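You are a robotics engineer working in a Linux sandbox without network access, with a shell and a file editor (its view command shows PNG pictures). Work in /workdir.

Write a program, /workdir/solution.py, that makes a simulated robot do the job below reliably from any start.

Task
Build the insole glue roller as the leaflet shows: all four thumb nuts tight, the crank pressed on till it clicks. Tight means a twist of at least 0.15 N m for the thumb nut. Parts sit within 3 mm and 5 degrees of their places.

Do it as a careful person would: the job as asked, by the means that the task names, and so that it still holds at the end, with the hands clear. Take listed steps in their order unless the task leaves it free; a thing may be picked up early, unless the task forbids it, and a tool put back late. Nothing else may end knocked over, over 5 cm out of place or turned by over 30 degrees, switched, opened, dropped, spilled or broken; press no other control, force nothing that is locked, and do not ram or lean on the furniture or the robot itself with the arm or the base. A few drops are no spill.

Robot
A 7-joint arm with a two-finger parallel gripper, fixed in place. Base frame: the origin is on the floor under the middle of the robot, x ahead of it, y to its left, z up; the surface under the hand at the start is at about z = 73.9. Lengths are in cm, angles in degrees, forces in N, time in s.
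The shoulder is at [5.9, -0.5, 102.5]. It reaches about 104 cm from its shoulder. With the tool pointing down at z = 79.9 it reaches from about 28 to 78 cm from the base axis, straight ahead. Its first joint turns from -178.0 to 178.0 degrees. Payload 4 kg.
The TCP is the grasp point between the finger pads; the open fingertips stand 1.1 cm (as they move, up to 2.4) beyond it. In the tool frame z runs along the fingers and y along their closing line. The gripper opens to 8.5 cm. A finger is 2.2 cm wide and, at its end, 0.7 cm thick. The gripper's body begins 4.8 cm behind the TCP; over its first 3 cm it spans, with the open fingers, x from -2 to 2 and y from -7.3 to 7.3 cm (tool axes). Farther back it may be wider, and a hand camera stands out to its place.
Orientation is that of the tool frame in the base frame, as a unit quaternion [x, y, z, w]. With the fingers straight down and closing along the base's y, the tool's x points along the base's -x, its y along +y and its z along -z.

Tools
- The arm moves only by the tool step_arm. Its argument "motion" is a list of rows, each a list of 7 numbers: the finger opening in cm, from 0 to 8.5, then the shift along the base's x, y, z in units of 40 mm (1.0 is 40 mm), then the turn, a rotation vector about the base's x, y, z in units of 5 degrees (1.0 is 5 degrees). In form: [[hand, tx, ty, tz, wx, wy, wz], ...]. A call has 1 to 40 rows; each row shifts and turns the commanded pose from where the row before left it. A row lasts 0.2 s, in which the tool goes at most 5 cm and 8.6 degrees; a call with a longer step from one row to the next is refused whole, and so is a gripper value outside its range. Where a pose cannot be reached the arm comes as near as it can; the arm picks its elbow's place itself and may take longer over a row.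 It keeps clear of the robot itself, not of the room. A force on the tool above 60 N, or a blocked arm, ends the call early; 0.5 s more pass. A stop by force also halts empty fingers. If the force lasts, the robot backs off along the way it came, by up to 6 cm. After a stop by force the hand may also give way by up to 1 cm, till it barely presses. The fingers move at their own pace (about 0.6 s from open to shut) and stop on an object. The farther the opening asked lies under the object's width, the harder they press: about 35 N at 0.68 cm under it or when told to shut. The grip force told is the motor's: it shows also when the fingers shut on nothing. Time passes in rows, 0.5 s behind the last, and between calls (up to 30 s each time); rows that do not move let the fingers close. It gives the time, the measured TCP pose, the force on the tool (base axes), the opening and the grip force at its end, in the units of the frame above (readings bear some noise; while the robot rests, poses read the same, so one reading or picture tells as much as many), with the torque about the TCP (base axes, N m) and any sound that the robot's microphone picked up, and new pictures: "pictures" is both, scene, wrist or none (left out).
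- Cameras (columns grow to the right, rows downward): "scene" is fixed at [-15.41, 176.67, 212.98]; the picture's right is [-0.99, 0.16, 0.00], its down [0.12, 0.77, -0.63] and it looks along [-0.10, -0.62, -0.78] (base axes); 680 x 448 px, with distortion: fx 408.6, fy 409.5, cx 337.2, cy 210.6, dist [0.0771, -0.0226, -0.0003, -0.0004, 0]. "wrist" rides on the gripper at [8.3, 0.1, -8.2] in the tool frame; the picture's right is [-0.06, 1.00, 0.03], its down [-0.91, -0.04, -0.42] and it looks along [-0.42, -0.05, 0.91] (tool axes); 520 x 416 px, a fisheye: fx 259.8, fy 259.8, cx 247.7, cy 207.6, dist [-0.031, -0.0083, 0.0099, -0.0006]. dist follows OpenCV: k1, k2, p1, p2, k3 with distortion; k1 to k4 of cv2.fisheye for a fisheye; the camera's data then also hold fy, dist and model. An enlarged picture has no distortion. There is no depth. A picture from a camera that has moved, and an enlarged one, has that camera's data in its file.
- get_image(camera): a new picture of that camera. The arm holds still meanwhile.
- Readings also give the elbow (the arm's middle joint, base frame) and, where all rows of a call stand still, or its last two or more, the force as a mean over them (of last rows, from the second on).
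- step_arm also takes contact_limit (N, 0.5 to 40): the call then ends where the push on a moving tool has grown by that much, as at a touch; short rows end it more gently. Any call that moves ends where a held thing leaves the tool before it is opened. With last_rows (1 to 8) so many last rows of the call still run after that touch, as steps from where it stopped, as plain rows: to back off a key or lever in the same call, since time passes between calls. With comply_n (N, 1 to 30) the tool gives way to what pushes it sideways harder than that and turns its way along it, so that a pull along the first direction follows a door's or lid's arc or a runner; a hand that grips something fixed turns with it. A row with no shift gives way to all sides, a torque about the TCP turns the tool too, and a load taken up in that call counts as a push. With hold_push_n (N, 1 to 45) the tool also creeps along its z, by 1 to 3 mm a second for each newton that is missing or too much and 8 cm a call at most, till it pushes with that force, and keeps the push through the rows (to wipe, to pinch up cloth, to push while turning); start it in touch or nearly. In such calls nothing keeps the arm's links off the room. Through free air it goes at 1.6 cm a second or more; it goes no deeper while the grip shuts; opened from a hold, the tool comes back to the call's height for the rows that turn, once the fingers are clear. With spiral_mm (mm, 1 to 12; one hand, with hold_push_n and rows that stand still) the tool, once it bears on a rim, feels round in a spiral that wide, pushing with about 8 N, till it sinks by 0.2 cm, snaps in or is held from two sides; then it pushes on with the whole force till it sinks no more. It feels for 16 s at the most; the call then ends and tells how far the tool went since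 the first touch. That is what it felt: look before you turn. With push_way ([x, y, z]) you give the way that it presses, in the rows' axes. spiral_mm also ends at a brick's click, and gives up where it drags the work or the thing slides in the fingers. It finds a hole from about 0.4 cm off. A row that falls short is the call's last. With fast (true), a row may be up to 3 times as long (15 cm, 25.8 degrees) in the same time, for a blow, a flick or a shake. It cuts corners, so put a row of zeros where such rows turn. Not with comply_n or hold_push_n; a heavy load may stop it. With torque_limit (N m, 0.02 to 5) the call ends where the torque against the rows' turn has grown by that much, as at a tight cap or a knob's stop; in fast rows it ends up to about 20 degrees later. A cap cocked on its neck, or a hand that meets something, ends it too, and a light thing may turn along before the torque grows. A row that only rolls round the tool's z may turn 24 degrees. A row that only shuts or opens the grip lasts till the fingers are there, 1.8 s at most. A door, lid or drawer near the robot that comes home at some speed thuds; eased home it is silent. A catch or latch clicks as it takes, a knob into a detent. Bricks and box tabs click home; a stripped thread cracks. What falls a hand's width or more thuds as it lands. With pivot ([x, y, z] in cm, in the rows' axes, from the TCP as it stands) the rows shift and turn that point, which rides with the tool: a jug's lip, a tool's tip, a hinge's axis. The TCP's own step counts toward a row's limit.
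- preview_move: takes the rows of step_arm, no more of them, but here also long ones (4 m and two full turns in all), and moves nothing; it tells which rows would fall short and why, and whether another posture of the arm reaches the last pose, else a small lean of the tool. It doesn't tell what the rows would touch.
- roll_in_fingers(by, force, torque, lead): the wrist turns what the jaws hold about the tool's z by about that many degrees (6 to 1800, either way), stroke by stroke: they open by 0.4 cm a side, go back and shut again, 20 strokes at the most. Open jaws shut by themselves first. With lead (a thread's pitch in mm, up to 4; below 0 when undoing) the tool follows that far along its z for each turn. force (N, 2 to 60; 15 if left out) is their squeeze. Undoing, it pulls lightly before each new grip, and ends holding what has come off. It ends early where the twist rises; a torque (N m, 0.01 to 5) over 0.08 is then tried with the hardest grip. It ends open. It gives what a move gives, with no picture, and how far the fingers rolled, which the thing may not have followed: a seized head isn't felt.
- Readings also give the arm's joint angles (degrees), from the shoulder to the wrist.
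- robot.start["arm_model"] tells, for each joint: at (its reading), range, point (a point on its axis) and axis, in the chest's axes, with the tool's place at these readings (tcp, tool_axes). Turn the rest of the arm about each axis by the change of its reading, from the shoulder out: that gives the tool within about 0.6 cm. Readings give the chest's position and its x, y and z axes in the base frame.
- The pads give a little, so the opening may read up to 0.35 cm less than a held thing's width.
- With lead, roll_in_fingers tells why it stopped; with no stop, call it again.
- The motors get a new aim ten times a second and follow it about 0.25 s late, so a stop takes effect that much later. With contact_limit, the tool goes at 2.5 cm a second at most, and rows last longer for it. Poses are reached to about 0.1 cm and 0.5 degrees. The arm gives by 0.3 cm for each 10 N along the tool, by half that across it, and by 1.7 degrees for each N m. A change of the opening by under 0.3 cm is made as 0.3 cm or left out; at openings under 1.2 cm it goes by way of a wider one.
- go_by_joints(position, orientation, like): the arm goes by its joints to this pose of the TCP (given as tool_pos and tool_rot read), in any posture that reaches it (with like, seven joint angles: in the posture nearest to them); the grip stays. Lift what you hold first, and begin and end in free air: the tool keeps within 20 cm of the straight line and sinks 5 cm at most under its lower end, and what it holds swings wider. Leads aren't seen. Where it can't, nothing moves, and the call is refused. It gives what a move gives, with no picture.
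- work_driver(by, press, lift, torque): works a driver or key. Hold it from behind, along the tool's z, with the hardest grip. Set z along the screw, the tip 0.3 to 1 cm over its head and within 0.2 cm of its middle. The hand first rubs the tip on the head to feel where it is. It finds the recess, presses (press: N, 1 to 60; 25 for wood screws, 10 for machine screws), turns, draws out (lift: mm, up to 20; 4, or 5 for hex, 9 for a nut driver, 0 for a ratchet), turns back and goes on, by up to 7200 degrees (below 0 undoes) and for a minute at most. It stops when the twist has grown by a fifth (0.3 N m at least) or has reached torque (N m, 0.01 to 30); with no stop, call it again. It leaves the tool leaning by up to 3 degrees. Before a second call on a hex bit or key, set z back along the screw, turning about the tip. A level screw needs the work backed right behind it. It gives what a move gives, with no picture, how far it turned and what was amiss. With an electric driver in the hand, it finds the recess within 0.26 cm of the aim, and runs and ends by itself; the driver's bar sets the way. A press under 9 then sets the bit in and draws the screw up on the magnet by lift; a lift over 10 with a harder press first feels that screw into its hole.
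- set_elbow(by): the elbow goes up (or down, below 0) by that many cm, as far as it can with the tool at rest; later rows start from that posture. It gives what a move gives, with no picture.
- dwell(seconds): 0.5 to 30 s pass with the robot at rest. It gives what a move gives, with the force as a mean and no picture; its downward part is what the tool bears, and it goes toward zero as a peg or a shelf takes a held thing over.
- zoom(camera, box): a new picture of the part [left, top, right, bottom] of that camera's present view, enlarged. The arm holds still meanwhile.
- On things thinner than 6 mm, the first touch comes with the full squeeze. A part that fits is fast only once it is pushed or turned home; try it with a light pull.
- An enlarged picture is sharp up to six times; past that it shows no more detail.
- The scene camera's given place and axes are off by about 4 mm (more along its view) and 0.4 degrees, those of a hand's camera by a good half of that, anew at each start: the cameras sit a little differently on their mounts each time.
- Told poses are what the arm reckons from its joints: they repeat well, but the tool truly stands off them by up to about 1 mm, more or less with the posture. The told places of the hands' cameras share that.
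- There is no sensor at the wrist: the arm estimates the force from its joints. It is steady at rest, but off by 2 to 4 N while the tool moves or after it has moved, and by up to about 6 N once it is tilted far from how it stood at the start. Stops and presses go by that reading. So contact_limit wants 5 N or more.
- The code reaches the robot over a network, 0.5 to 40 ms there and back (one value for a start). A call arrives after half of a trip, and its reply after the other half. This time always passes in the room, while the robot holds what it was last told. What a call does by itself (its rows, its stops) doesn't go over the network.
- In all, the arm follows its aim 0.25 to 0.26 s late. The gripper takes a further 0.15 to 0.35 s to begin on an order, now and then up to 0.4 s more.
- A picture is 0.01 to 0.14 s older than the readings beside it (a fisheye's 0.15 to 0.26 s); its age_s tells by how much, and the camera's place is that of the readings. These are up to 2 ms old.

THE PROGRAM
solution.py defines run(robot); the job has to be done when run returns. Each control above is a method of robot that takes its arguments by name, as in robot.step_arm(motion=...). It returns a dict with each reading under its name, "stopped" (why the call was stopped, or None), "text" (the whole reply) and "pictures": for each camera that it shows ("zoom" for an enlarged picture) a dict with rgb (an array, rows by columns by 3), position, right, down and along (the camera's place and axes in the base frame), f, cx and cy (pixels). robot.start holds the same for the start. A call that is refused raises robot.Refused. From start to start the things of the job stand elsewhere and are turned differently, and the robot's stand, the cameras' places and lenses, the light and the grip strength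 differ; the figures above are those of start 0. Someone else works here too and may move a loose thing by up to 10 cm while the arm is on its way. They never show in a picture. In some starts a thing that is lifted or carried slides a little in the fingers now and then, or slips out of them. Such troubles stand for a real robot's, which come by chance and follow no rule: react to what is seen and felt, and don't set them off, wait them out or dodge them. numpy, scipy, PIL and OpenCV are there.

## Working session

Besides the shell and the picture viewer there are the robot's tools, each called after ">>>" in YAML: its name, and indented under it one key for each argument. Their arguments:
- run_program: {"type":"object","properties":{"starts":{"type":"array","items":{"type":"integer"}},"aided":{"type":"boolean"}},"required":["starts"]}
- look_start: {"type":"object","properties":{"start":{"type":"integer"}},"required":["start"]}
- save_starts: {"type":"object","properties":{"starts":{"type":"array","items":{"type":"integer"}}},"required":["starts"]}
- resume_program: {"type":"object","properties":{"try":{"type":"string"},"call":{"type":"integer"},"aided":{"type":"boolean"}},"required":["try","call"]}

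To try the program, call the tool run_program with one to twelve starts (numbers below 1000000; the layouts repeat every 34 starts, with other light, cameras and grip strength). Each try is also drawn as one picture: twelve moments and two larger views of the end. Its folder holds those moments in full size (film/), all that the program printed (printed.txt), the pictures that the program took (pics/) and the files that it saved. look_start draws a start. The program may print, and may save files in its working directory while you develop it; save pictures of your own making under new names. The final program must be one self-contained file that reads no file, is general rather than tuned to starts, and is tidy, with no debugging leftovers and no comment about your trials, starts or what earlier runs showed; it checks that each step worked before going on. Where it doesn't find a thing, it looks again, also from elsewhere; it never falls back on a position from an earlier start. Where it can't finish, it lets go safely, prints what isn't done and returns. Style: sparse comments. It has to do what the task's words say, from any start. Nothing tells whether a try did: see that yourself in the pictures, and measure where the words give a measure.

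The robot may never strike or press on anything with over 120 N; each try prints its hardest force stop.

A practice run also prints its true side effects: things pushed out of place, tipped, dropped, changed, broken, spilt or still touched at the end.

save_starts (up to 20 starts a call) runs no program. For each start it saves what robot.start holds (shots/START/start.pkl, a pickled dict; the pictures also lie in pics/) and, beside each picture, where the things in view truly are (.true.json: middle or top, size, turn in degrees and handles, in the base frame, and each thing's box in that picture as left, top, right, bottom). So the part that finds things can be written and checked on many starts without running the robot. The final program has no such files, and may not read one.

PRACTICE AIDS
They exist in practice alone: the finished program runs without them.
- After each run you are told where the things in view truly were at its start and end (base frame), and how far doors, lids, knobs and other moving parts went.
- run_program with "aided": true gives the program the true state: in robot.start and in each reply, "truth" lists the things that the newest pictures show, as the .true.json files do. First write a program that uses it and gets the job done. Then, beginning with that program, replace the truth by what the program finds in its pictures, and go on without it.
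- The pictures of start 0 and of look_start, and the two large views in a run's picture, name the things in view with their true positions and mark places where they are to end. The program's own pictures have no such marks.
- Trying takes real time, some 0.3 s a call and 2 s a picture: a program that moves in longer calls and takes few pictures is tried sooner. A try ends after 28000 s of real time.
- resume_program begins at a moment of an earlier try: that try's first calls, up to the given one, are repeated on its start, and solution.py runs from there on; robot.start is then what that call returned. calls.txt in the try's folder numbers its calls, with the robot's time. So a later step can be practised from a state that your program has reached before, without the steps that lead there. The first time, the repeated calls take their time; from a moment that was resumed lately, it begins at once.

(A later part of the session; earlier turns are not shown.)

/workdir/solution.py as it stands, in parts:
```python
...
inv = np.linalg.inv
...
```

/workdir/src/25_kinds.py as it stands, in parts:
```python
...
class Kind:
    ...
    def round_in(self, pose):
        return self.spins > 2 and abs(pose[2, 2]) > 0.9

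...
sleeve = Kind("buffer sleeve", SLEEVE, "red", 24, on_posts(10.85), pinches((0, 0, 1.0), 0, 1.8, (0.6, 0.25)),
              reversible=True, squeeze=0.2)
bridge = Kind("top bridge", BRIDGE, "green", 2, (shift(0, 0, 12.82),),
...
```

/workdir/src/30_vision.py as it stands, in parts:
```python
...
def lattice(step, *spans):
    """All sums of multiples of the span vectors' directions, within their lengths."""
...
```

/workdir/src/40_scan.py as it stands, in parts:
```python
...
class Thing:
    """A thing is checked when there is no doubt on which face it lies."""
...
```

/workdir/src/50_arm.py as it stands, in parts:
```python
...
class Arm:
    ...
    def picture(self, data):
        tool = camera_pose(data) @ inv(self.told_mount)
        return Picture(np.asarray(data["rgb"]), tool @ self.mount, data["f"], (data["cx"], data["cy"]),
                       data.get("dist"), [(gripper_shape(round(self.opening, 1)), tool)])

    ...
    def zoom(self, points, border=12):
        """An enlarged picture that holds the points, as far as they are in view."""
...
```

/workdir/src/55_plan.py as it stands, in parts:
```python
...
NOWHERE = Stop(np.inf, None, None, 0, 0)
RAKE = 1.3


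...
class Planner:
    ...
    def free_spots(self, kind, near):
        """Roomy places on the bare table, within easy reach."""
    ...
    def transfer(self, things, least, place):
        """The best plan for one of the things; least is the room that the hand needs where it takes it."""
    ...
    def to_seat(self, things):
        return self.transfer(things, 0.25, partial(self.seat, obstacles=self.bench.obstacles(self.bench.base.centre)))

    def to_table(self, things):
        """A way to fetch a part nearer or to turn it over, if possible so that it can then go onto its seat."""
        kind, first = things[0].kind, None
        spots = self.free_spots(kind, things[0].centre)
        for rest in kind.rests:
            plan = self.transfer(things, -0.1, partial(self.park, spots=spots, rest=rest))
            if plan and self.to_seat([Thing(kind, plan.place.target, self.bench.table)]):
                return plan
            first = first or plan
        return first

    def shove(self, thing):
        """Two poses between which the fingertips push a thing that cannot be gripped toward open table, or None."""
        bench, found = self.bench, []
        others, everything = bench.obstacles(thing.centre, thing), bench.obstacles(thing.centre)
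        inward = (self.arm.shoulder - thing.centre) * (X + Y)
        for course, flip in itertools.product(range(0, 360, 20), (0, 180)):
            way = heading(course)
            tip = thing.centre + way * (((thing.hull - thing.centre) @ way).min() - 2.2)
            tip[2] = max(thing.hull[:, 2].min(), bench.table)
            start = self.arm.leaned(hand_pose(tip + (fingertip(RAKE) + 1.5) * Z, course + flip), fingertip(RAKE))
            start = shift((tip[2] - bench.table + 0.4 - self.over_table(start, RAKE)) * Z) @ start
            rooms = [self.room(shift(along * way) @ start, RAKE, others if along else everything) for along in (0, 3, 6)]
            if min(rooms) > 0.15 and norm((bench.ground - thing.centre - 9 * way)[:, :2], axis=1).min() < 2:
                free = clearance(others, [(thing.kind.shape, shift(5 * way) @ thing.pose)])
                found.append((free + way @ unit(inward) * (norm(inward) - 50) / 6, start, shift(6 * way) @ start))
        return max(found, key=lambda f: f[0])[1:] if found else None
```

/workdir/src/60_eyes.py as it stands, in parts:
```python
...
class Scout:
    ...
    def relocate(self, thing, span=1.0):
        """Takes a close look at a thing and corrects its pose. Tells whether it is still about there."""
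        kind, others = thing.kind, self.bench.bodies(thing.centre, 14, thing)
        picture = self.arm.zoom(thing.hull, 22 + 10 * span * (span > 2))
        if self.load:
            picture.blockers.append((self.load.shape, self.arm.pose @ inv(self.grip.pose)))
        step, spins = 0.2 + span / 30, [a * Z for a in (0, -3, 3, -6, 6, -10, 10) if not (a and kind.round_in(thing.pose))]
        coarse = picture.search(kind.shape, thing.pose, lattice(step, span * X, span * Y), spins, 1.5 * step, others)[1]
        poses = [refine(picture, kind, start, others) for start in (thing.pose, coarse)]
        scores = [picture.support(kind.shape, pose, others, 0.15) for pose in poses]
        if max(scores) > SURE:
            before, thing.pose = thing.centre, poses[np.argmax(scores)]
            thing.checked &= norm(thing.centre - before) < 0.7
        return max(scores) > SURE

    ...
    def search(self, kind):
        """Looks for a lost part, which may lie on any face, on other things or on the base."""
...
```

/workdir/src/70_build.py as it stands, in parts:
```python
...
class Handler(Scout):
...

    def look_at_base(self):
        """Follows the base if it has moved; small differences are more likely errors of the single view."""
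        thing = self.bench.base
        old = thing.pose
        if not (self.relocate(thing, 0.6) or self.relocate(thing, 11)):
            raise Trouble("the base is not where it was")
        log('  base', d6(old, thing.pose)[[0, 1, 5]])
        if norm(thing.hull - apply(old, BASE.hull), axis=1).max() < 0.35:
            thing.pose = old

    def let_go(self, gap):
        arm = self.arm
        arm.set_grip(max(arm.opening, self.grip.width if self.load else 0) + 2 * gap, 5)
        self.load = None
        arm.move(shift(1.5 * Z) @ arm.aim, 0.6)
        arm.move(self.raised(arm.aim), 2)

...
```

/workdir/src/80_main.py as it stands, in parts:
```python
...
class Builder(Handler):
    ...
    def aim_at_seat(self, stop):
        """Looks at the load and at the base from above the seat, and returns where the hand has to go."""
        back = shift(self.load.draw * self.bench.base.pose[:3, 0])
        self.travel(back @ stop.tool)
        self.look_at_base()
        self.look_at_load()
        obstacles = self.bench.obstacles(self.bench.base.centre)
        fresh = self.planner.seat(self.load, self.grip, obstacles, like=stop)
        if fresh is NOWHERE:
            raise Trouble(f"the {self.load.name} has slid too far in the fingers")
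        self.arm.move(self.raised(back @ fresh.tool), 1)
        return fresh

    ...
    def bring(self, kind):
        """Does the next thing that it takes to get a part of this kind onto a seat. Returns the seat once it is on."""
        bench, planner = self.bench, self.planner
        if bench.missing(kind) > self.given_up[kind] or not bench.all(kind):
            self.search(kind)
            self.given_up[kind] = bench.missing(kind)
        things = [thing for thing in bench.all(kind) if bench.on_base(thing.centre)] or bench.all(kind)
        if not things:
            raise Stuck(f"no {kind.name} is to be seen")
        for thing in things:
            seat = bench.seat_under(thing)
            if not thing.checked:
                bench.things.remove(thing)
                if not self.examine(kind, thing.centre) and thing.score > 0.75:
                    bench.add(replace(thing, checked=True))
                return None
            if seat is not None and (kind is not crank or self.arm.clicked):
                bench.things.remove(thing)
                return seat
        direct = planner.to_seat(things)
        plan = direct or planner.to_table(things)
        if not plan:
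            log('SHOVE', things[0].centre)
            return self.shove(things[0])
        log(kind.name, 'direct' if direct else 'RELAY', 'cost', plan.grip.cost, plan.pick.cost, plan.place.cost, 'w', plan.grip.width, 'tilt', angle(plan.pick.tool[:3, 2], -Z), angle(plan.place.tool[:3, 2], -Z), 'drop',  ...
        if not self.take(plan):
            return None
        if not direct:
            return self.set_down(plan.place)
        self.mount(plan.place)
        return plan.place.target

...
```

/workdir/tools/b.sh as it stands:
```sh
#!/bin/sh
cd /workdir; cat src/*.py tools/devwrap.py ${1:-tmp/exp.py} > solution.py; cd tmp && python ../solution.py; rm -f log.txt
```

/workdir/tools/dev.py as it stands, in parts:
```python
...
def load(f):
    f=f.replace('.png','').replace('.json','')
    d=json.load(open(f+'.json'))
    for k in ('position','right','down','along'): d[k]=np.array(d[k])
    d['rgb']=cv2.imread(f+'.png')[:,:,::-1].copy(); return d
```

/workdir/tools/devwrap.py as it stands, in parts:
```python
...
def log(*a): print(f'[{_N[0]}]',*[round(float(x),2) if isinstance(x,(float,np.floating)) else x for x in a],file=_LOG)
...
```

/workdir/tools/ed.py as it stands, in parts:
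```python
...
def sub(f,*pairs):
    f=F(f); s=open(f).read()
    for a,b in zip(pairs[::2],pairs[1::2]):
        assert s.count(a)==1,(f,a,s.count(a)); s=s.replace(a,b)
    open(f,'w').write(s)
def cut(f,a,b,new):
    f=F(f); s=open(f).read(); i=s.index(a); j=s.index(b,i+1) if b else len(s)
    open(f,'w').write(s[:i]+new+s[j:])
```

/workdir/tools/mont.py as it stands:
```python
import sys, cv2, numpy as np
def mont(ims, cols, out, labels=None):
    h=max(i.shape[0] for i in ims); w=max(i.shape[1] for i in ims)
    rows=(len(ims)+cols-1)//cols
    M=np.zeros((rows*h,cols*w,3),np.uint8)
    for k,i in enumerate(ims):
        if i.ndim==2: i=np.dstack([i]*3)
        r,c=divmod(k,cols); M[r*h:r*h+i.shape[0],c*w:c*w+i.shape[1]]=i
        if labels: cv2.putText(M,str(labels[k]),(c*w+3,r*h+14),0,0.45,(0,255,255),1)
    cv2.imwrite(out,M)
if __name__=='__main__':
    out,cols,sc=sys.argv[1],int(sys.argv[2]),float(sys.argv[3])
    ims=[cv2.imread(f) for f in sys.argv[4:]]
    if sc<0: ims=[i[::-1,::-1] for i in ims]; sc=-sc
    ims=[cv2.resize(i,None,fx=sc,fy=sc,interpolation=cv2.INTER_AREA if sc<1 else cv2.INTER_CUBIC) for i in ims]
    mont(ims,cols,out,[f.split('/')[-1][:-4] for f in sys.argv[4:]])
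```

```bash
cd /workdir && cat src/30_vision.py src/40_scan.py
```

```text
# ---------------------------------------------------------------- pictures

def grown(mask, by):
    return cv2.dilate(mask.astype(np.uint8), cv2.getStructuringElement(cv2.MORPH_ELLIPSE, (2 * by + 1,) * 2)) > 0


class Picture:
    """An image with its camera's pose (x right, y down, z along the view) and what blocks the view."""

    def __init__(self, rgb, pose, f, centre, fisheye=None, blockers=()):
        self.rgb, self.pose, self.f, self.centre = rgb, pose, f, np.array(centre, float)
        self.fisheye, self.blockers = fisheye, list(blockers)
        self.size = np.array(rgb.shape[1::-1])

    @property
    def eye(self):
        return self.pose[:3, 3]

    def project(self, points):
        local = (points - self.eye) @ self.pose[:3, :3]
        if self.fisheye is None:
            return self.centre + self.f * local[..., :2] / np.maximum(local[..., 2:], 1e-3)
        off = np.hypot(local[..., :1], local[..., 1:2]) + 1e-9
        theta = np.arctan2(off, local[..., 2:])
        bent = theta * np.polyval([*self.fisheye[::-1], 1], np.minimum(theta, 1.3) ** 2)
        return self.centre + self.f * bent * local[..., :2] / off

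    def on_level(self, pixels, z):
        rays = np.c_[(pixels - self.centre) / self.f, np.ones(len(pixels))] @ self.pose[:3, :3].T
        return self.eye + rays * (z - self.eye[2]) / np.minimum(rays[:, 2:], -0.3)

    def lookup(self, image, pixels):
        at = np.clip(np.rint(pixels), 0, self.size - 1).astype(int)
        return image[at[..., 1], at[..., 0]]

    def shows(self, points, others=()):
        pixels = self.project(points)
        seen = ((pixels > 3) & (pixels < self.size - 4)).all(1)
        for shape, pose in [*self.blockers, *others]:
            back = inv(pose)
            seen[seen] = ~shape.hides(apply(back, points[seen]), apply(back, self.eye), 0.08)
        return seen

    def edges_of(self, shape, pose, others=()):
        """Visible edge points, their directions, and the directions across them as seen."""
        points, directions = shape.edges(apply(inv(pose), self.eye))
        points, directions = apply(pose, points), directions @ pose[:3, :3].T
        seen = self.shows(points, others)
        points, directions = points[seen], directions[seen]
        return points, directions, unit(np.cross(directions, points - self.eye))

    def silhouette(self, shape, pose):
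        mask = np.zeros(self.rgb.shape[:2], np.uint8)
        for corners in shape.corners:
            points = apply(pose, corners)
            if ((points - self.eye) @ self.pose[:3, 2]).min() < 1:
                points = np.vstack([points + t * (corner - points) for corner in points[:8] for t in spaced(0, 1, 0.05)])
                points = points[(points - self.eye) @ self.pose[:3, 2] > 1]
            if len(points):
                cv2.fillConvexPoly(mask, cv2.convexHull(np.rint(self.project(points)).astype(np.int32)), 1)
        return mask > 0

    def pixel_size(self, point):
        return max((point - self.eye) @ self.pose[:3, 2], 0.7 * norm(point - self.eye)) / self.f

    @cached_property
    def smooth(self):
        return cv2.GaussianBlur(self.rgb.astype(np.float32), (0, 0), 1.0)

    @cached_property
    def unblocked(self):
        mask = cv2.rectangle(np.ones(self.rgb.shape[:2], np.uint8), (0, 0), tuple(self.size - 1), 0, 5) > 0
        for body in self.blockers:
            mask &= ~grown(self.silhouette(*body), int(self.f / 70))
        return mask

    def colours(self, ground=NO_POINTS):
        """Masks of the table and of the parts' colours, judged against the table's own colour at the ground points."""
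        level = np.log(cv2.GaussianBlur(self.smooth, (0, 0), 1.0) + 10)
        slope = np.hypot(cv2.Sobel(level, cv2.CV_32F, 1, 0), cv2.Sobel(level, cv2.CV_32F, 0, 1)).max(2) / 8
        even = ~grown(slope > max(0.012, 3 * np.percentile(slope, 30)), 2)
        labels = cv2.connectedComponents(even.astype(np.uint8), connectivity=4)[1]
        samples = self.project(ground[self.shows(ground)])
        if len(samples) < 30:
            widest = np.bincount(labels[even], np.exp(3 * level.mean(2))[even], 1).argmax()
            samples = np.argwhere(labels == widest)[:, ::-1]
        level = level - np.median(self.lookup(level, samples), 0)
        red, blue, light = level[..., 0] - level[..., 1], level[..., 2] - level[..., 1], level.mean(2)
        plain = (np.abs(blue - red) < 0.09) & (np.abs(light + 0.2) < 0.45)
        bare = grown(np.isin(labels, self.lookup(labels, samples)) & even, 4) & plain
        grey = (np.abs(red + 0.04) < 0.15) & (np.abs(blue - 0.12) < 0.19) & ~bare
        return {"bare": bare, "plain": plain, "wood": ~bare, "grey": grey,
                "steel": grey & (light > -0.5), "dark": grey & (light < -0.25), "black": grey & (light < -0.5),
                "green": (red < -0.14) & (blue < -0.7 * red),
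                "blue": (blue > 0.2) & (blue - red > 0.36),
                "red": red + 0.3 * np.minimum(blue, 0) > 0.24,
                "brass": (blue < -0.15) & (red + 0.5 * blue < 0.2)}

    @cached_property
    def edge_distances(self):
        """For eight directions, each pixel's distance to the nearest edge that runs that way."""
        level = np.log(self.smooth + 30) * 1000
        gx, gy = cv2.Sobel(level, cv2.CV_32F, 1, 0), cv2.Sobel(level, cv2.CV_32F, 0, 1)
        strongest = (gx * gx + gy * gy).argmax(2)[..., None]
        gx, gy = (np.take_along_axis(g, strongest, 2)[..., 0] for g in (gx, gy))
        floor = max(45.0, 2.6 * float(np.median(np.hypot(gx, gy))))
        edge = cv2.Canny(gx.astype(np.int16), gy.astype(np.int16), floor, 1.8 * floor, L2gradient=True) > 0
        way = (np.arctan2(gy, gx) + np.pi / 2) * 8 / np.pi
        return np.array([cv2.distanceTransform((~edge | (np.abs((way - k + 4) % 8 - 4) > 1.1)).astype(np.uint8),
                                               cv2.DIST_L2, 3) for k in range(8)])

    def agreement(self, points, directions, tolerance, offsets=((0, 0, 0),)):
        """How well edge points lie on the picture's edges, from 0 to 1, for each offset."""
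        if len(points) < 12:
            return np.zeros(len(offsets))
        run = self.project(points + 0.05 * directions) - self.project(points)
        way = np.rint(np.arctan2(run[:, 1], run[:, 0]) * 8 / np.pi).astype(int) % 8
        at = np.clip(np.rint(self.project(points + np.asarray(offsets)[:, None])), 0, self.size - 1).astype(int)
        tolerance = max(2.5, tolerance / self.pixel_size(points.mean(0)))
        off = np.minimum(self.edge_distances[way, at[..., 1], at[..., 0]] / tolerance, 1)
        return (1 - off ** 2).mean(1)

    def support(self, shape, pose, others=(), tolerance=0.1):
        return float(self.agreement(*self.edges_of(shape, pose, others)[:2], tolerance)[0])

    def search(self, shape, pose, offsets, turns, tolerance, others=()):
        """The best of the given offsets and turns of a pose."""
        points, directions, _ = self.edges_of(shape, pose, others)
        best = (0, pose)
        for vector in turns:
            change = turn(vector, apply(pose, shape.centre))
            scores = self.agreement(apply(change, points), directions @ change[:3, :3].T, tolerance, offsets)
            if scores.max() > best[0]:
                best = (scores.max(), shift(offsets[scores.argmax()]) @ change @ pose)
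        return best

    def misfit(self, shape, pose, reach, others=()):
        """Edge points, the directions across them, how far off the seen edges lie, and weights."""
        points, directions, across = self.edges_of(shape, pose, others)
        if not len(points):
            return points, across, np.zeros(0), np.zeros(0)
        pixel = self.pixel_size(points.mean(0))
        count = int(np.clip(reach / pixel / 0.7, 4, 30))
        step = max(reach / count, 0.7 * pixel)
        ticks = np.arange(-count - 2, count + 3) * step
        at = self.project(points)
        sideways = (self.project(points + 0.01 * across) - at) / 0.01
        lengthways = (self.project(points + 0.01 * directions) - at) / 0.01 * min(1.5 * pixel, 0.08)
        grid = at[:, None] + ticks[:, None] * sideways[:, None]
        profile = sum(cv2.remap(self.smooth, (grid + k * lengthways[:, None]).astype(np.float32), None,
                                cv2.INTER_CUBIC, borderMode=cv2.BORDER_REPLICATE) for k in (-1, 0, 1)) / 3
        slope = norm(profile[:, 2:] - profile[:, :-2], axis=2) * pixel / (2 * step)
        slope /= profile.mean((1, 2))[:, None] + 30
        before, here, after = slope[:, :-2], slope[:, 1:-1], slope[:, 2:]
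        strength = here ** 2 / (here ** 2 + 0.025 ** 2) * (here >= before) * (here > after)
        merit = strength * here ** 0.25 * np.exp(-(ticks[2:-2] / ticks[-3]) ** 2)
        pick = np.arange(len(points)), merit.argmax(1)
        fraction = (after - before)[pick] / (2 * np.maximum((2 * here - before - after)[pick], 1e-9))
        return points, across, ticks[2:-2][pick[1]] + np.clip(fraction, -1, 1) * step, strength[pick]


ON_TABLE = (5, 5, 0, 0, 0, 60)


def robust_step(rows, errors, weights, scale, slack, moved=0):
    """Least squares that ignores outliers; slack is how far each unknown is expected to be off."""
    slack = np.maximum(slack, 1e-6)
    step = np.zeros(rows.shape[1])
    for width in (2 * scale, scale, scale):
        w = weights / (1 + ((errors - rows @ step) / width) ** 2) ** 2 / 0.06 ** 2
        step = np.linalg.solve(rows.T @ (rows * w[:, None]) + np.diag(slack ** -2.0),
                               rows.T @ (w * errors) - moved / slack ** 2)
    return step


def motion_rows(points, across, centre, axes):
    return np.c_[across @ axes, np.radians(np.cross(points - centre, across)) @ axes]


def fit(pictures, shape, pose, slack=ON_TABLE, axes=np.eye(3), reaches=(0.3, 0.15, 0.08, 0.08), others=()):
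    """Moves a pose, within slack along and about the axes, till the shape's edges match the pictures."""
    moved = np.zeros(6)
    for reach in reaches:
        points, across, errors, weights = map(np.concatenate,
                                              zip(*(p.misfit(shape, pose, reach, others) for p in pictures)))
        if len(points) < 12:
            break
        centre = apply(pose, shape.centre)
        scale = max(reach / 2, pictures[0].pixel_size(centre))
        step = robust_step(motion_rows(points, across, centre, axes), errors, weights, scale, slack, moved)
        pose = shift(axes @ step[:3]) @ turn(axes @ step[3:], centre) @ pose
        moved += step
    return pose


def calibrate(pictures, pose):
    """Finds the base's pose and how the camera truly sits on the hand from views all round the base."""
    told, change, moved = [picture.pose for picture in pictures], np.eye(4), np.zeros(10)
    for reach in (0.9, 0.7, 0.5, 0.35, 0.25, 0.15, 0.1, 0.08, 0.08):
        found = []
        for picture in pictures:
            points, across, errors, weights = picture.misfit(BASE, pose, reach)
            found.append((np.c_[-motion_rows(points, across, picture.eye, picture.pose[:3, :3]),
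                                motion_rows(points, across, pose[:3, 3], np.eye(3))[:, [0, 1, 2, 5]]], errors, weights))
        step = robust_step(*map(np.concatenate, zip(*found)), reach / 2,
                           (0.3, 0.3, 0.01, 0.3, 0.3, 0.3, 1, 1, 1, 3), moved)
        moved += step
        change = change @ shift(step[:3]) @ turn(step[3:6])
        pose = shift(step[6:9]) @ turn(step[9] * Z, pose[:3, 3]) @ pose
        for picture, camera in zip(pictures, told):
            picture.pose = camera @ change
    return change, pose


def lattice(step, *spans):
    """All sums of multiples of the span vectors' directions, within their lengths."""
    ticks = [np.outer(np.arange(-int(norm(s) / step), int(norm(s) / step) + 1) * step, unit(s)) for s in spans]
    points = np.zeros((1, 3))
    for tick in ticks:
        points = (points[:, None] + tick).reshape(-1, 3)
    return points[np.argsort(norm(points, axis=1), kind="stable")]


# ---------------------------------------------------------------- finding things

SURE = 0.52


@dataclass(eq=False)
class Thing:
    """A thing is checked when there is no doubt on which face it lies."""
    kind: Kind
    pose: np.ndarray
    table: float
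    score: float = 1.0
    checked: bool = False

    @property
    def centre(self):
        return apply(self.pose, self.kind.shape.centre)

    @property
    def hull(self):
        return apply(self.pose, self.kind.shape.hull)

    @property
    def hung(self):
        return bool(self.kind is crank and self.pose[2, 2] > 0.9 and self.pose[2, 3] > self.table + 4)

    @property
    def draw(self):
        return self.hung * self.kind.draw * self.pose[:3, 0]

    @property
    def bodies(self):
        return [(self.kind.shape, self.pose)] + [(STAND, self.pose @ STAND_UNDER_CRANK)] * self.hung


def refine(picture, kind, pose, others=()):
    slack = (5, 5, 0, 0, 0, 0 if kind.round_in(pose) else 60)
    pose = fit([picture], kind.shape, pose, slack, reaches=(0.45, 0.25, 0.12, 0.08), others=others)
    if kind is ribbed_roller:
        here, there = (picture.support(LONG_SHAFT, end) if picture.shows(apply(end, LONG_SHAFT.hull)).all() else 0.4
                       for end in (pose, pose @ turn(180 * Z)))
        return pose @ turn(180 * Z) if there > here + 0.15 else pose
    return pose


class Patch:
    """A part of a picture that is yet to be explained by things on the table."""

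    def __init__(self, picture, table, known, ground=NO_POINTS):
        self.picture, self.table, self.colours = picture, table, picture.colours(ground)
        seen = np.vstack([np.argwhere(self.colours["bare"])[:, ::-1],
                          picture.project(ground[(ground - picture.eye) @ picture.pose[:3, 2] > 10])])
        hull = cv2.convexHull(seen.astype(np.int32))
        on_table = cv2.fillConvexPoly(np.zeros(picture.rgb.shape[:2], np.uint8), hull, 1)
        self.view, self.others = grown(on_table, 4) & picture.unblocked, []
        self.rule_out(known)

    def outline(self, bodies):
        """What the bodies cover; the rollers may still lie in front of the cradle."""
        masks = [self.picture.silhouette(shape, pose) & ~(self.colours["grey"] & (shape is CRADLE))
                 for shape, pose in bodies]
        return np.any(masks + [np.zeros_like(self.view)], 0)

    def rule_out(self, bodies):
        self.view = self.view & ~grown(self.outline(bodies), 3)
        self.others = self.others + bodies

    def likeness(self, kind, pose):
        """From 0 to 1: the part's edges are there, its colour fills it and the table surrounds it."""
        inside, colour = self.picture.silhouette(kind.shape, pose), self.colours[kind.colour]
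        whole = inside | self.outline(Thing(kind, pose, self.table).bodies)
        border = int(0.25 / self.picture.pixel_size(pose[:3, 3])) + 2
        around = grown(whole, 2 * border) & ~grown(whole, border) & self.view
        if (inside & self.view).sum() <= 0.25 * inside.sum() or not around.any():
            return 0.0
        filled = min(1, colour[inside & self.view].mean() / 0.7)
        alone = 1 if kind.rolls else min(1, 0.55 + 0.75 * self.colours["plain"][around].mean())
        return self.picture.support(kind.shape, pose, self.others, 0.12 + kind.shape.radius / 60) * filled * alone

    def match(self, kind, rest, blob):
        """The thing, turned and shifted from rest, that explains a blob of its colour best."""
        picture, shape, step = self.picture, kind.shape, np.clip(kind.shape.radius / 16, 0.2, 0.6)
        rest = shift(self.table * Z - apply(rest, shape.centre) * (X + Y)) @ rest
        places = picture.on_level(np.argwhere(blob)[:, ::-1], apply(rest, shape.centre)[2]) * (X + Y)
        places = np.unique(np.rint(places[::3] / step), axis=0) * step
        weight = (grown(blob, 2) * 1.0 + blob + ~self.view * 1.3).clip(0, 2) / 2
        poses = [turn(yaw * Z) @ rest
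                 for yaw in np.arange(0, 360 / kind.spins if abs(rest[2, 2]) > 0.9 else 360, max(4, 30 / shape.radius))]
        fills = np.array([picture.lookup(weight, picture.project(places[:, None] + apply(pose, shape.probes))).mean(1)
                          for pose in poses])
        found = []
        for pose, fill, good in zip(poses, fills, fills > max(0.65, fills.max() - 0.2)):
            if good.any():
                middle = places[fill.argmax()]
                points, directions, _ = picture.edges_of(shape, shift(middle) @ pose, self.others * (kind is cradle))
                few = slice(None, None, len(points) // 150 + 1)
                scores = picture.agreement(points[few], directions[few], 1.2 * step, places[good] - middle) * fill[good]
                found.append((scores.max(), shift(places[good][scores.argmax()]) @ pose))
        found.sort(key=lambda f: -f[0])
        poses = [refine(picture, kind, pose, self.others) for score, pose in found[:4]
                 if score > max(0.3, 0.8 * found[0][0])]
        things = [Thing(kind, pose, self.table, self.likeness(kind, pose)) for pose in poses]
        return max(things, key=lambda t: t.score, default=None)

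    def matches(self, kind, rests):
        side = np.sort(np.ptp(kind.shape.corners[0], axis=0)) * self.picture.f / (self.picture.eye[2] - self.table)
        mask = cv2.morphologyEx((self.colours[kind.colour] & self.view).astype(np.uint8), cv2.MORPH_OPEN, np.ones((3, 3)))
        _, labels, stats, _ = cv2.connectedComponentsWithStats(grown(mask, 2).astype(np.uint8))
        for label, rest in itertools.product(1 + np.flatnonzero(stats[1:, 4] > 0.25 * side[0] * side[2]), rests):
            thing = self.match(kind, rest, labels == label)
            if thing and thing.score > SURE:
                bulk = self.picture.project(apply(thing.pose, kind.shape.corners[0]))
                if self.picture.lookup(self.picture.unblocked, bulk).mean() > 0.85:
                    yield thing

    def explain(self, rests):
        """Yields things till none fits any more; of two that overlap, the larger and likelier one wins."""
        for _ in range(3):
            found = [thing for kind in rests for thing in self.matches(kind, rests[kind])]
            taken, accepted = np.zeros_like(self.view), []
            for thing in sorted(found, key=lambda t: -t.score - 0.03 * t.kind.shape.radius * (t.kind is not cradle)):
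                outline = self.outline(thing.bodies) & self.view
                if (taken & outline).sum() < 0.1 * outline.sum():
                    accepted.append(thing)
                taken |= outline
            if not accepted:
                return
            self.rule_out([body for thing in accepted for body in thing.bodies])
            yield from accepted


def swarm(views, shape, near, table):
    """Poses of any attitude in which a shape keeps within the stains of all (picture, stain, unknown) views."""
    def distances(mask):
        return cv2.distanceTransform((~mask).astype(np.uint8), cv2.DIST_L2, 3)

    def misses(centres, attitudes, size):
        placed = centres[:, None] + points @ attitudes.transpose(0, 2, 1)
        gaps = np.array([view[0].lookup(far, view[0].project(placed)) for view, far in zip(views, outside)]) / size
        afloat = np.maximum(np.abs(placed[..., 2].min(1) - table - POST_TOP / 2) - POST_TOP / 2, 0)
        return np.log1p((gaps + (0, 0.5)).min(3)).mean((0, 2)) + afloat

    rng = np.random.default_rng(int(1000 * norm(near)))
    points = np.vstack([scattered(shape.skin, shape.centre, 30), shape.probes[:10]]) - shape.centre
    outside = [np.dstack([*map(distances, masks)]) * picture.pixel_size(near) for picture, *masks in views]
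    centres = near + rng.normal(size=(1600, 3)) * (2, 2, 5) * rng.uniform(0, 1.5, (1600, 1))
    attitudes = Rotation.from_quat(rng.normal(size=(1600, 4))).as_matrix()
    for size, keep in (1.2, 600), (0.7, 200), (0.4, 60), (0.2, 30), (0.1, 16):
        cost = misses(centres, attitudes, size)
        for _ in range(int(25 / np.sqrt(size))):
            steps = rng.normal(size=(2, len(cost), 3)) * rng.uniform(0, size, (2, len(cost), 1))
            trial = centres + steps[0], Rotation.from_rotvec(1.5 * steps[1] / shape.radius).as_matrix() @ attitudes
            new = misses(*trial, size)
            better = new < cost
            centres[better], attitudes[better], cost[better] = trial[0][better], trial[1][better], new[better]
        centres, attitudes = (values[np.argsort(cost)[:keep]] for values in (centres, attitudes))
    vectors = Rotation.from_matrix(attitudes).as_rotvec(degrees=True)
    return [shift(centre) @ turn(vector) @ shift(-shape.centre) for centre, vector in zip(centres, vectors)]


def likeliest(pictures, kind, poses, table, others):
    """The thing, from about these poses or turned over, that accounts best for the edges in the pictures."""
    def fitted(pose):
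        return fit(pictures, shape, pose, (1, 1, 1, 15, 15, 15), reaches=(0.6, 0.35, 0.2, 0.1), others=others)

    def evidence(pose):
        edges = [picture.edges_of(shape, pose, others)[:2] for picture in pictures]
        room = min(clearance(apply(pose, shape.probes), others), apply(pose, shape.hull)[:, 2].min() - table)
        seen = sum(len(e[0]) * (picture.agreement(*e, 0.1)[0] - 0.4) for picture, e in zip(pictures, edges))
        return seen + 150 * min(0, room + 0.2)

    shape, middle, rng = kind.shape, kind.shape.probes.mean(0), np.random.default_rng(0)
    jolts = [shift(rng.normal(0, 0.7, 3)) @ turn(rng.normal(0, 60 / shape.radius, 3), middle) for _ in range(12)]
    overturns = [turn(spin * Z, middle) @ turn(vector, middle)
                 for spin in (0, 180) for vector in (0 * Y, 90 * Y, 180 * Y, -90 * Y, 90 * X, -90 * X)]
    best = max(map(fitted, poses), key=evidence)
    for changes in jolts, overturns, turns(X, 18) if kind is crank else jolts:
        best = max([best] + [fitted(best @ change) for change in changes], key=evidence)
    score = np.median([picture.support(shape, best, others, 0.15) for picture in pictures])
    up = max(kind.ups @ best[:3, :3].T, key=lambda v: v[2])
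    level = turn(unit(np.cross(up, Z)) * angle(up, Z), apply(best, middle)) @ best
    height = apply(level, shape.hull)[:, 2].min() - table
    lying = angle(up, Z) < 11 and abs(height) < 0.25
    return Thing(kind, shift(-height * Z) @ level if lying else best, table, score * (evidence(best) > 0), True)


def find_leaflet(picture, middle, facing):
    """Searches round middle for the leaflet: a ruled sheet that leans back, with two dark drawings at its foot."""
    def spots(*spans):
        return np.vstack([spaced((x0, 0, z0), (x1, 0, z1), 0.04) for x0, z0, x1, z1 in spans])

    colours, grid, found = picture.colours(), lattice(1.0, 24 * heading(facing), 24 * heading(facing + 90)), []
    inked = picture.smooth.mean(2) < 0.68 * cv2.dilate(picture.smooth.mean(2), np.ones((61, 61)))
    signs = [(inked, spots((0.23, 0.055, 0.39, 0.055), (0.22, 0.07, 0.22, 0.17), (0.4, 0.07, 0.4, 0.17),
                           (0.23, 0.17, 0.39, 0.17), (0.01, 0.16, 0.1, 0.08))),
             (colours["bare"], spots((-0.5, -0.05, 0.5, -0.05), (-0.54, 0, -0.54, 0.25), (0.54, 0, 0.54, 0.25)))]
    for width, yaw in itertools.product(range(37, 50, 2), np.arange(facing - 132, facing - 47, 3)):
        shape, pose = leaflet_shape(width), shift(middle) @ turn(yaw * Z) @ turn(-30 * X)
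        offsets, scores = grid, np.ones(len(grid))
        for (mask, points), keep in zip(signs, (60, 30)):
            scores = scores * (0.2 + picture.lookup(mask, picture.project(offsets[:, None]
                                                                          + apply(pose, width * points))).mean(1))
            offsets, scores = offsets[np.argsort(-scores)[:keep]], -np.sort(-scores)[:keep]
        scores *= picture.agreement(*picture.edges_of(shape, shift(offsets[0]) @ pose)[:2], 1.1, offsets - offsets[0])
        found.append((scores.max(), shape, shift(offsets[scores.argmax()]) @ pose))
    return max(found, key=lambda f: f[0])
```

```bash
cd /workdir && cat tools/ed.py && cat tools/devwrap.py && cat tools/ev.sh && grep -n "relocate" src/*.py
```

```text
import glob
def F(f): return f if '/' in f else glob.glob(f'/workdir/src/{f}*')[0]
def sub(f,*pairs):
    f=F(f); s=open(f).read()
    for a,b in zip(pairs[::2],pairs[1::2]):
        assert s.count(a)==1,(f,a,s.count(a)); s=s.replace(a,b)
    open(f,'w').write(s)
def cut(f,a,b,new):
    f=F(f); s=open(f).read(); i=s.index(a); j=s.index(b,i+1) if b else len(s)
    open(f,'w').write(s[:i]+new+s[j:])
# ---- dev only: logging of calls, pictures and state
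import pickle as _pk, time as _tm, os as _os
np.set_printoptions(precision=2,suppress=True,linewidth=200)
cv2.setNumThreads(1)
_LOG=open('log.txt','a',buffering=1); _N=[0]; _PICS={}
def log(*a): print(f'[{_N[0]}]',*[round(float(x),2) if isinstance(x,(float,np.floating)) else x for x in a],file=_LOG)
def d6(a,b): return np.r_[(inv(a)@b)[:3,3],turn_between(np.eye(4),inv(a)@b)]
_call=Arm.call
def _c(self,control,**k):
    r=_call(self,control,**k); _N[0]+=1
    if control=='zoom':
        p=self.picture(r['pictures']['zoom']); _pk.dump((_N[0],p.pose,p.f,p.centre,self.opening,p.blockers[0][1]),open('pics.pkl','ab'))
    extra=[l for l in r['text'].split('\n') if l.split(':')[0] not in ('time_s','tool_pos','tool_rot','force','torque','opening','gripper_force','joint angles','elbow','chest position','chest axes',"joints allow a turn about the tool's z of")]
    if control!='zoom': print(_N[0],control,len(k.get('motion',())),{a:b for a,b in k.items() if a!='motion'},r.get('time_s'),r.get('tool_pos'),r.get('force'),r.get('torque'),r.get('opening'),r.get('gripper_force'),r.get('joint angles'),' | '.join(extra)[:400],file=open('trace.txt','a'))
    return r
Arm.call=_c
def snap(s,name='state'):
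    b=s.bench
    _pk.dump(dict(n=_N[0],table=b.table,things=[(t.kind.name,t.pose,t.score) for t in b.things],built=[(k.name,[i for i,x in enumerate(k.seats) if x is seat][0]) for k,seat in b.built],leaflet=[(2*sh.high[0],p) for sh,p in b.leaflet],cells=b.cells.astype(np.int16),mount=s.arm.mount,told=s.arm.told_mount,lens={k:v for k,v in s.arm.lens.items() if k!='rgb'},shoulder=s.arm.shoulder,links=(s.arm.upper,s.arm.fore,s.arm.hand),aim=s.arm.aim,armgrip=s.arm.grip,load=s.load and s.load.name,grip=s.grip and tuple(s.grip),seen=s.seen,reading={k:v for k,v in s.arm.reading.items() if k not in('pictures','truth')}),open(name+'.pkl','ab'))
_id=Bench.identify
def _i(self,picture,near,fallen):
    t=_tm.time(); old=list(self.things); _id(self,picture,near,fallen); log('  identify',near[:2],[(x.kind.name,round(float(x.score),2)) for x in self.things if x not in old],'dropped' if any(x not in self.things for x in old) else '',_tm.time()-t)
Bench.identify=_i
def restore(s,f,n=None):
    sts=[]
    with open(f,'rb') as h:
        with suppress(EOFError):
            while True: sts.append(_pk.load(h))
    st=[x for x in sts if n is None or x['n']==n][-1]; KN={k.name:k for k in KINDS+(stand,)}; b=s.bench; _N[0]=st['n']
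    b.table=st['table']; b.things=[Thing(KN[n],p,st["table"],c,True) for n,p,c in st['things']]; b.built=[(KN[n],KN[n].seats[i]) for n,i in st['built']]; b.leaflet=[(leaflet_shape(w),p) for w,p in st['leaflet']]; b.cells=st['cells'].astype(float)
    a=s.arm; a.mount=st['mount']; a.aim=st['aim']; a.grip=st['armgrip']; s.load=KN.get(st['load']); s.grip=st['grip'] and Grip(*st['grip']); a.reading=st['reading']; s.seen=st.get('seen')
class Resumed:
    def __init__(self,robot,run): self._r=robot; self.start=_pk.load(open(f'/workdir/runs/{run}/start.pkl','rb')); keep_start(self)
    def __getattr__(self,k): return getattr(self._r,k)
def keep_start(robot): _pk.dump(dict(robot.start),open('start.pkl','wb'))
_bi=Builder.build_in
def _b(self,kind):
    snap(self); log('SNAP',self.arm.reading['time_s']); _bi(self,kind)
Builder.build_in=_b
_run=run
def resume(robot,r,n):
    s=Builder(Resumed(robot,r)); restore(s,f'/workdir/runs/{r}/state.pkl',n); return s
def tr(a,name):
    r=a.robot.get_image(camera='wrist'); _N[0]+=1
    return [(t['centre'],t.get('yaw'),t['tilt']) for t in r['truth'] if name in t['name']]
def run(robot): keep_start(robot); _run(robot)
#!/bin/sh
grep -E "DROPPED|SHOVE|TROUBLE [^i]|examined|TRUTH|RELAY$2" /workdir/runs/$1/log.txt | sed -e 's/array//; s/  */ /g; s/cost.* w / w /' | awk '/TRUTH/{sub(/^\[[0-9]*\]/,""); printf " %s",$0; next}{printf "\n%s",$0}' | cut -c1-190
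src/60_eyes.py:99:    def relocate(self, thing, span=1.0):
src/60_eyes.py:122:                if picture.support(shape, thing.pose, others, 0.4) < 0.55 and not self.relocate(thing):
src/70_build.py:16:        if not self.relocate(thing):
src/70_build.py:87:        if not (self.relocate(thing, 0.6) or self.relocate(thing, 11)):
```

```bash
cd /workdir && PYTHONPATH=tools python - <<'EOF'
from ed import *
cut('70','    def look_at_base','    def let_go','')
sub('80','        self.look_at_base()\n','','Looks at the load and at the base from above the seat','Looks at the load above its seat')
sub('60','def relocate(self, thing, span=1.0):','def relocate(self, thing):',
'''        picture = self.arm.zoom(thing.hull, 22 + 10 * span * (span > 2))
        if self.load:
            picture.blockers.append((self.load.shape, self.arm.pose @ inv(self.grip.pose)))
        step, spins = 0.2 + span / 30, [a * Z for a in (0, -3, 3, -6, 6, -10, 10) if not (a and kind.round_in(thing.pose))]
        coarse = picture.search(kind.shape, thing.pose, lattice(step, span * X, span * Y), spins, 1.5 * step, others)[1]
''','''        picture = self.arm.zoom(thing.hull, 22)
        spins = np.outer([0] if kind.round_in(thing.pose) else (0, -3, 3, -6, 6, -10, 10), Z)
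        coarse = picture.search(kind.shape, thing.pose, lattice(0.23, X, Y), spins, 0.35, others)[1]
''')
sub('25','squeeze=0.2','squeeze=0.3')
EOF
python tools/costs.py 7.5 019 021 | head -40; cat tools/costs.py; cat tools/off.py
```

```text
170
0.5 021_start3 464 buffer sleeve 1.8 0.0 0.0 0 [2.5, 0.1]
0.6 019_start27 340 buffer sleeve 1.8 0.0 0 [2.8, 0.0]
0.6 021_start32 450 buffer sleeve 1.8 0.0 0.0 0 [3.0, 0.0]
1.1 021_start32 525 buffer sleeve 1.8 0.0 0.0 0 [2.5, 0.0]
1.5 019_start30 416 buffer sleeve 1.8 0.0 0 [1.5]
1.5 019_start30 467 buffer sleeve 1.8 0.0 0 [1.3]
1.6 019_start30 442 buffer sleeve 1.8 0.0 0 [1.4]
1.6 019_start30 491 buffer sleeve 1.8 0.0 0 [1.5]
1.6 021_start5 40 glue trough 5.8 0.0 0.0 0 [0.7, 0.2]
2.4 021_start3 682 thumb nut 2.4 15.0 15.0 0 [1.2, 1.2, 1.2, 1.2, 1.2, 1.2]
6.2 019_start23 504 thumb nut 2.4 45.0 0 [1.1, 1.1, 0.9, 0.9, 0.9, 0.9]
9.2 021_start32 153 bottom bearing 1.78 60.0 60.0 0.9 [0.0]
10.0 021_start5 132 bottom bearing 7.58 30.0 60.0 0.3 [0.1]
10.3 021_start3 210 bottom bearing 7.58 30.0 60.0 0.9 [-0.1]
11.0 021_start32 261 middle bearing 7.58 45.0 45.0 1.2 [7.8, 7.7, 9.6, 7.8, 9.6, 0.0]
11.6 021_start32 431 bearing cover 7.58 30.0 60.0 1.2 [0.1]
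import glob,re,sys
R=[]
for f in [f for a in sys.argv[2:] for f in glob.glob(f'/workdir/runs/{a}*/log.txt')]:
    cur=None
    for l in open(f):
        m=re.match(r'\[(\d+)\] (.*) (direct|RELAY) cost (\S+) (\S+) (\S+) w (\S+) tilt (.*) drop (\S+)',l)
        if m: cur=[round(sum(map(float,m.group(4,5,6))),1),f.split('/')[-2],m.group(1),m.group(2),m.group(7),m.group(8),m.group(9),[]]; R.append(cur)
        m=re.search(r'left (\S+) want (\S+)',l)
        if m and cur: cur[-1].append(round(float(m.group(1))-float(m.group(2)),1))
R=[r for r in R if r[-1]]; print(len(R))
for r in sorted(R):
    if r[0]>float(sys.argv[1]) or len(r[-1])>1 or r[-1][0]>.45: print(*r)
import sys,glob,pickle,time; sys.path.insert(0,'/workdir/tools')
from mont import mont
for _f in sorted(glob.glob('/workdir/src/*.py')): exec(compile(open(_f).read(),_f,'exec'))
np.set_printoptions(precision=2,suppress=True,linewidth=200)
def data(s): return pickle.load(open(sorted(glob.glob(f'/workdir/runs/00[89]_start{s}/data.pkl'))[0],'rb'))
STARTS=[2,9,33,20,32,30,14,23,19,4,8,28,16,29]
def mk(d,k): return Picture(k['rgb'],k['pose'],k['f'],k['centre'],k['fisheye'],[(gripper_shape(round(k['opening'],1)),k['pose']@inv(d['mount']))])
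def draw(p,items,im=None,col=(0,255,255)):
    im=p.rgb[:,:,::-1].copy() if im is None else im
    for s,T in items:
        for u in p.project(p.edges_of(s,T)[0]): cv2.circle(im,tuple(np.rint(u*16).astype(int)),8,col,-1,cv2.LINE_AA,4)
    return im
def wide(d,k,f=300,n=520):
    p=mk(d,k); r,c=np.indices((n,n)); ray=np.dstack([(c-n/2)/f,(r-n/2)/f,np.ones((n,n))])
    m=p.project(apply(p.pose,ray)).astype(np.float32)
    return Picture(cv2.remap(p.rgb,m,None,cv2.INTER_CUBIC),p.pose,f,(n/2,n/2),None,p.blockers)
def loadall(f):
    out=[]
    with open(f,'rb') as h:
        while True:
            try: out.append(pickle.load(h))
            except EOFError: return out
def runpics(r):
    fs=sorted((f for f in glob.glob(f'/workdir/runs/{r}/pics/*zoom.png') if '/000_' not in f),key=lambda f:int(f.split('/')[-1].split('_')[0]))
    return {m[0]:(lambda f=f,m=m:Picture(cv2.imread(f)[:,:,::-1].copy(),m[1],m[2],m[3],None,[(gripper_shape(round(m[4],1)),m[5])])) for f,m in list(zip(fs[::-1],loadall(f'/workdir/runs/{r}/pics.pkl')[::-1]))[::-1]}
KN={k.name:k for k in KINDS+(stand,)}
def bench_of(st):
    b=Bench(st['table']); b.things=[Thing(KN[n],p,st['table'],s,True) for n,p,s in st['things']]; b.built=[(KN[n],KN[n].seats[i]) for n,i in st['built']]; b.leaflet=[(leaflet_shape(w),p) for w,p in st['leaflet']]; b.cells=st['cells'].astype(float); return b
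def log(*a): pass
def d6(a,b): return np.r_[(inv(a)@b)[:3,3],turn_between(np.eye(4),inv(a)@b)]
class FakeRobot:
    def __init__(self,s): self.start=pickle.load(open(f'/workdir/shots/{s}/start.pkl','rb'))
```

```bash
cd /workdir && grep -hE "(direct|RELAY) cost" runs/019_*/log.txt runs/021_*/log.txt | awk '{for(i=1;i<=NF;i++) if($i=="cost"){c=$(i+1)+$(i+2)+$(i+3)}; if(c>5.5) print c, $0}' | sort -n | cut -c1-130
```

```text
5.57 [75] bottom bearing direct cost 2.2 1.72 1.65 w 7.58 tilt 30.0 drop 0
5.58 [50] glue trough RELAY cost 4.5 0.56 0.52 w 0.27 tilt 15.0 drop 0
5.61 [88] bottom bearing direct cost 2.2 1.93 1.48 w 7.58 tilt 30.0 drop 0
5.78 [260] bottom bearing direct cost 2.2 2.11 1.47 w 7.58 tilt 30.0 30.0 drop 0
5.79 [829] crank RELAY cost 3.5 1.24 1.05 w 5.5 tilt 27.34 30.0 drop 0
5.88 [100] bottom bearing RELAY cost 1.0 3.84 1.04 w 1.78 tilt 30.0 drop 0
5.88 [869] crank RELAY cost 3.54 1.7 0.64 w 5.5 tilt 39.1 17.96 drop 0
6 [85] bottom bearing direct cost 2.2 2.07 1.73 w 7.58 tilt 30.0 30.0 drop 0
6.08 [63] bottom bearing direct cost 2.2 1.94 1.94 w 7.58 tilt 30.0 30.0 drop 0
6.21 [504] thumb nut direct cost 2.2 1.55 2.46 w 2.4 tilt 45.0 drop 0
6.24 [180] bottom bearing RELAY cost 4.2 1.83 0.21 w 7.58 tilt 0.0 0.0 drop 0
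6.27 [335] rubber roller RELAY cost 0.97 4.73 0.57 w 4.38 tilt 16.96 8.0 drop 0
6.28 [567] thumb nut direct cost 2.2 1.58 2.5 w 2.4 tilt 45.0 drop 0
6.36 [515] crank direct cost 0.92 1.07 4.37 w 2.2 tilt 31.47 drop 0
6.62 [171] middle bearing direct cost 2.2 2.5 1.92 w 7.58 tilt 30.0 drop 0
6.83 [584] buffer sleeve direct cost 2.5 2.37 1.96 w 1.8 tilt 60.0 30.0 drop 0
6.93 [559] buffer sleeve direct cost 2.5 2.51 1.92 w 1.8 tilt 60.0 30.0 drop 0
7.09 [807] crank RELAY cost 3.5 2.29 1.3 w 5.5 tilt 60.0 30.0 drop 0
7.23 [83] bottom bearing direct cost 2.2 3.06 1.97 w 7.58 tilt 30.0 30.0 drop 0
7.36 [792] crank RELAY cost 4.79 0.68 1.89 w 5.5 tilt 10.38 50.0 drop 0
7.47 [488] thumb nut RELAY cost 5.4 1.54 0.53 w 2.4 tilt 21.09 drop 0
7.58 [844] crank direct cost 1.12 4.5 1.96 w 2.2 tilt 45.0 45.0 drop 0
7.89 [117] bottom bearing RELAY cost 6.2 0.97 0.72 w 7.58 tilt 15.0 15.0 drop 0
8.42 [102] bottom bearing RELAY cost 3.9 2.43 2.09 w 7.58 tilt 30.0 drop 0
9.24 [153] bottom bearing direct cost 2.0 2.29 4.95 w 1.78 tilt 60.0 60.0 drop 0.9
10.03 [132] bottom bearing direct cost 3.9 2.62 3.51 w 7.58 tilt 30.0 60.0 drop 0.3
10.34 [210] bottom bearing direct cost 3.9 1.25 5.19 w 7.58 tilt 30.0 60.0 drop 0.9
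11.02 [261] middle bearing direct cost 3.5 2.56 4.96 w 7.58 tilt 45.0 45.0 drop 1.2
11.56 [431] bearing cover direct cost 3.9 2.12 5.54 w 7.58 tilt 30.0 60.0 drop 1.2
11.78 [385] bearing cover RELAY cost 6.7 2.28 2.8 w 7.58 tilt 60.0 30.0 drop 0.28
17.69 [564] bottom bearing RELAY cost 4.9 11.7 1.09 w 1.78 tilt 43.38 30.0 drop 0
```

```bash
cd /workdir && PYTHONPATH=tools python - <<'EOF'
from ed import *
cut('55','    def to_table','    def shove','''    def next_move(self, things):
        """Onto a seat; where that is awkward, first to a place or a face on the table from which it is easier."""
        kind, best = things[0].kind, self.to_seat(things)
        if best and best.cost < AWKWARD:
            return best
        least, limit = (0.25, best.cost - 3) if best else (-0.1, np.inf)
        spots = self.free_spots(kind, things[0].centre)
        for rest in kind.rests:
            plan = self.transfer(things, least, partial(self.park, spots=spots, rest=rest))
            then = plan and self.to_seat([Thing(kind, plan.place.target, self.bench.table)])
            if then and then.cost < limit:
                return plan
            best = best or plan
        return best

''')
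sub('55','RAKE = 1.3\n','AWKWARD = 8.5\nRAKE = 1.3\n')
sub('80','''        direct = planner.to_seat(things)
        plan = direct or planner.to_table(things)
''','''        plan = self.planner.next_move(things)
''','''        log(kind.name, 'direct' if direct''','''        direct = any(plan.place.target is seat for seat in kind.seats)
        log(kind.name, 'direct' if direct''',
'''        bench, planner = self.bench, self.planner
''','''        bench = self.bench
''')
EOF
: > tmp/exp.py; sh tools/b.sh
```

```text
(no output)
```

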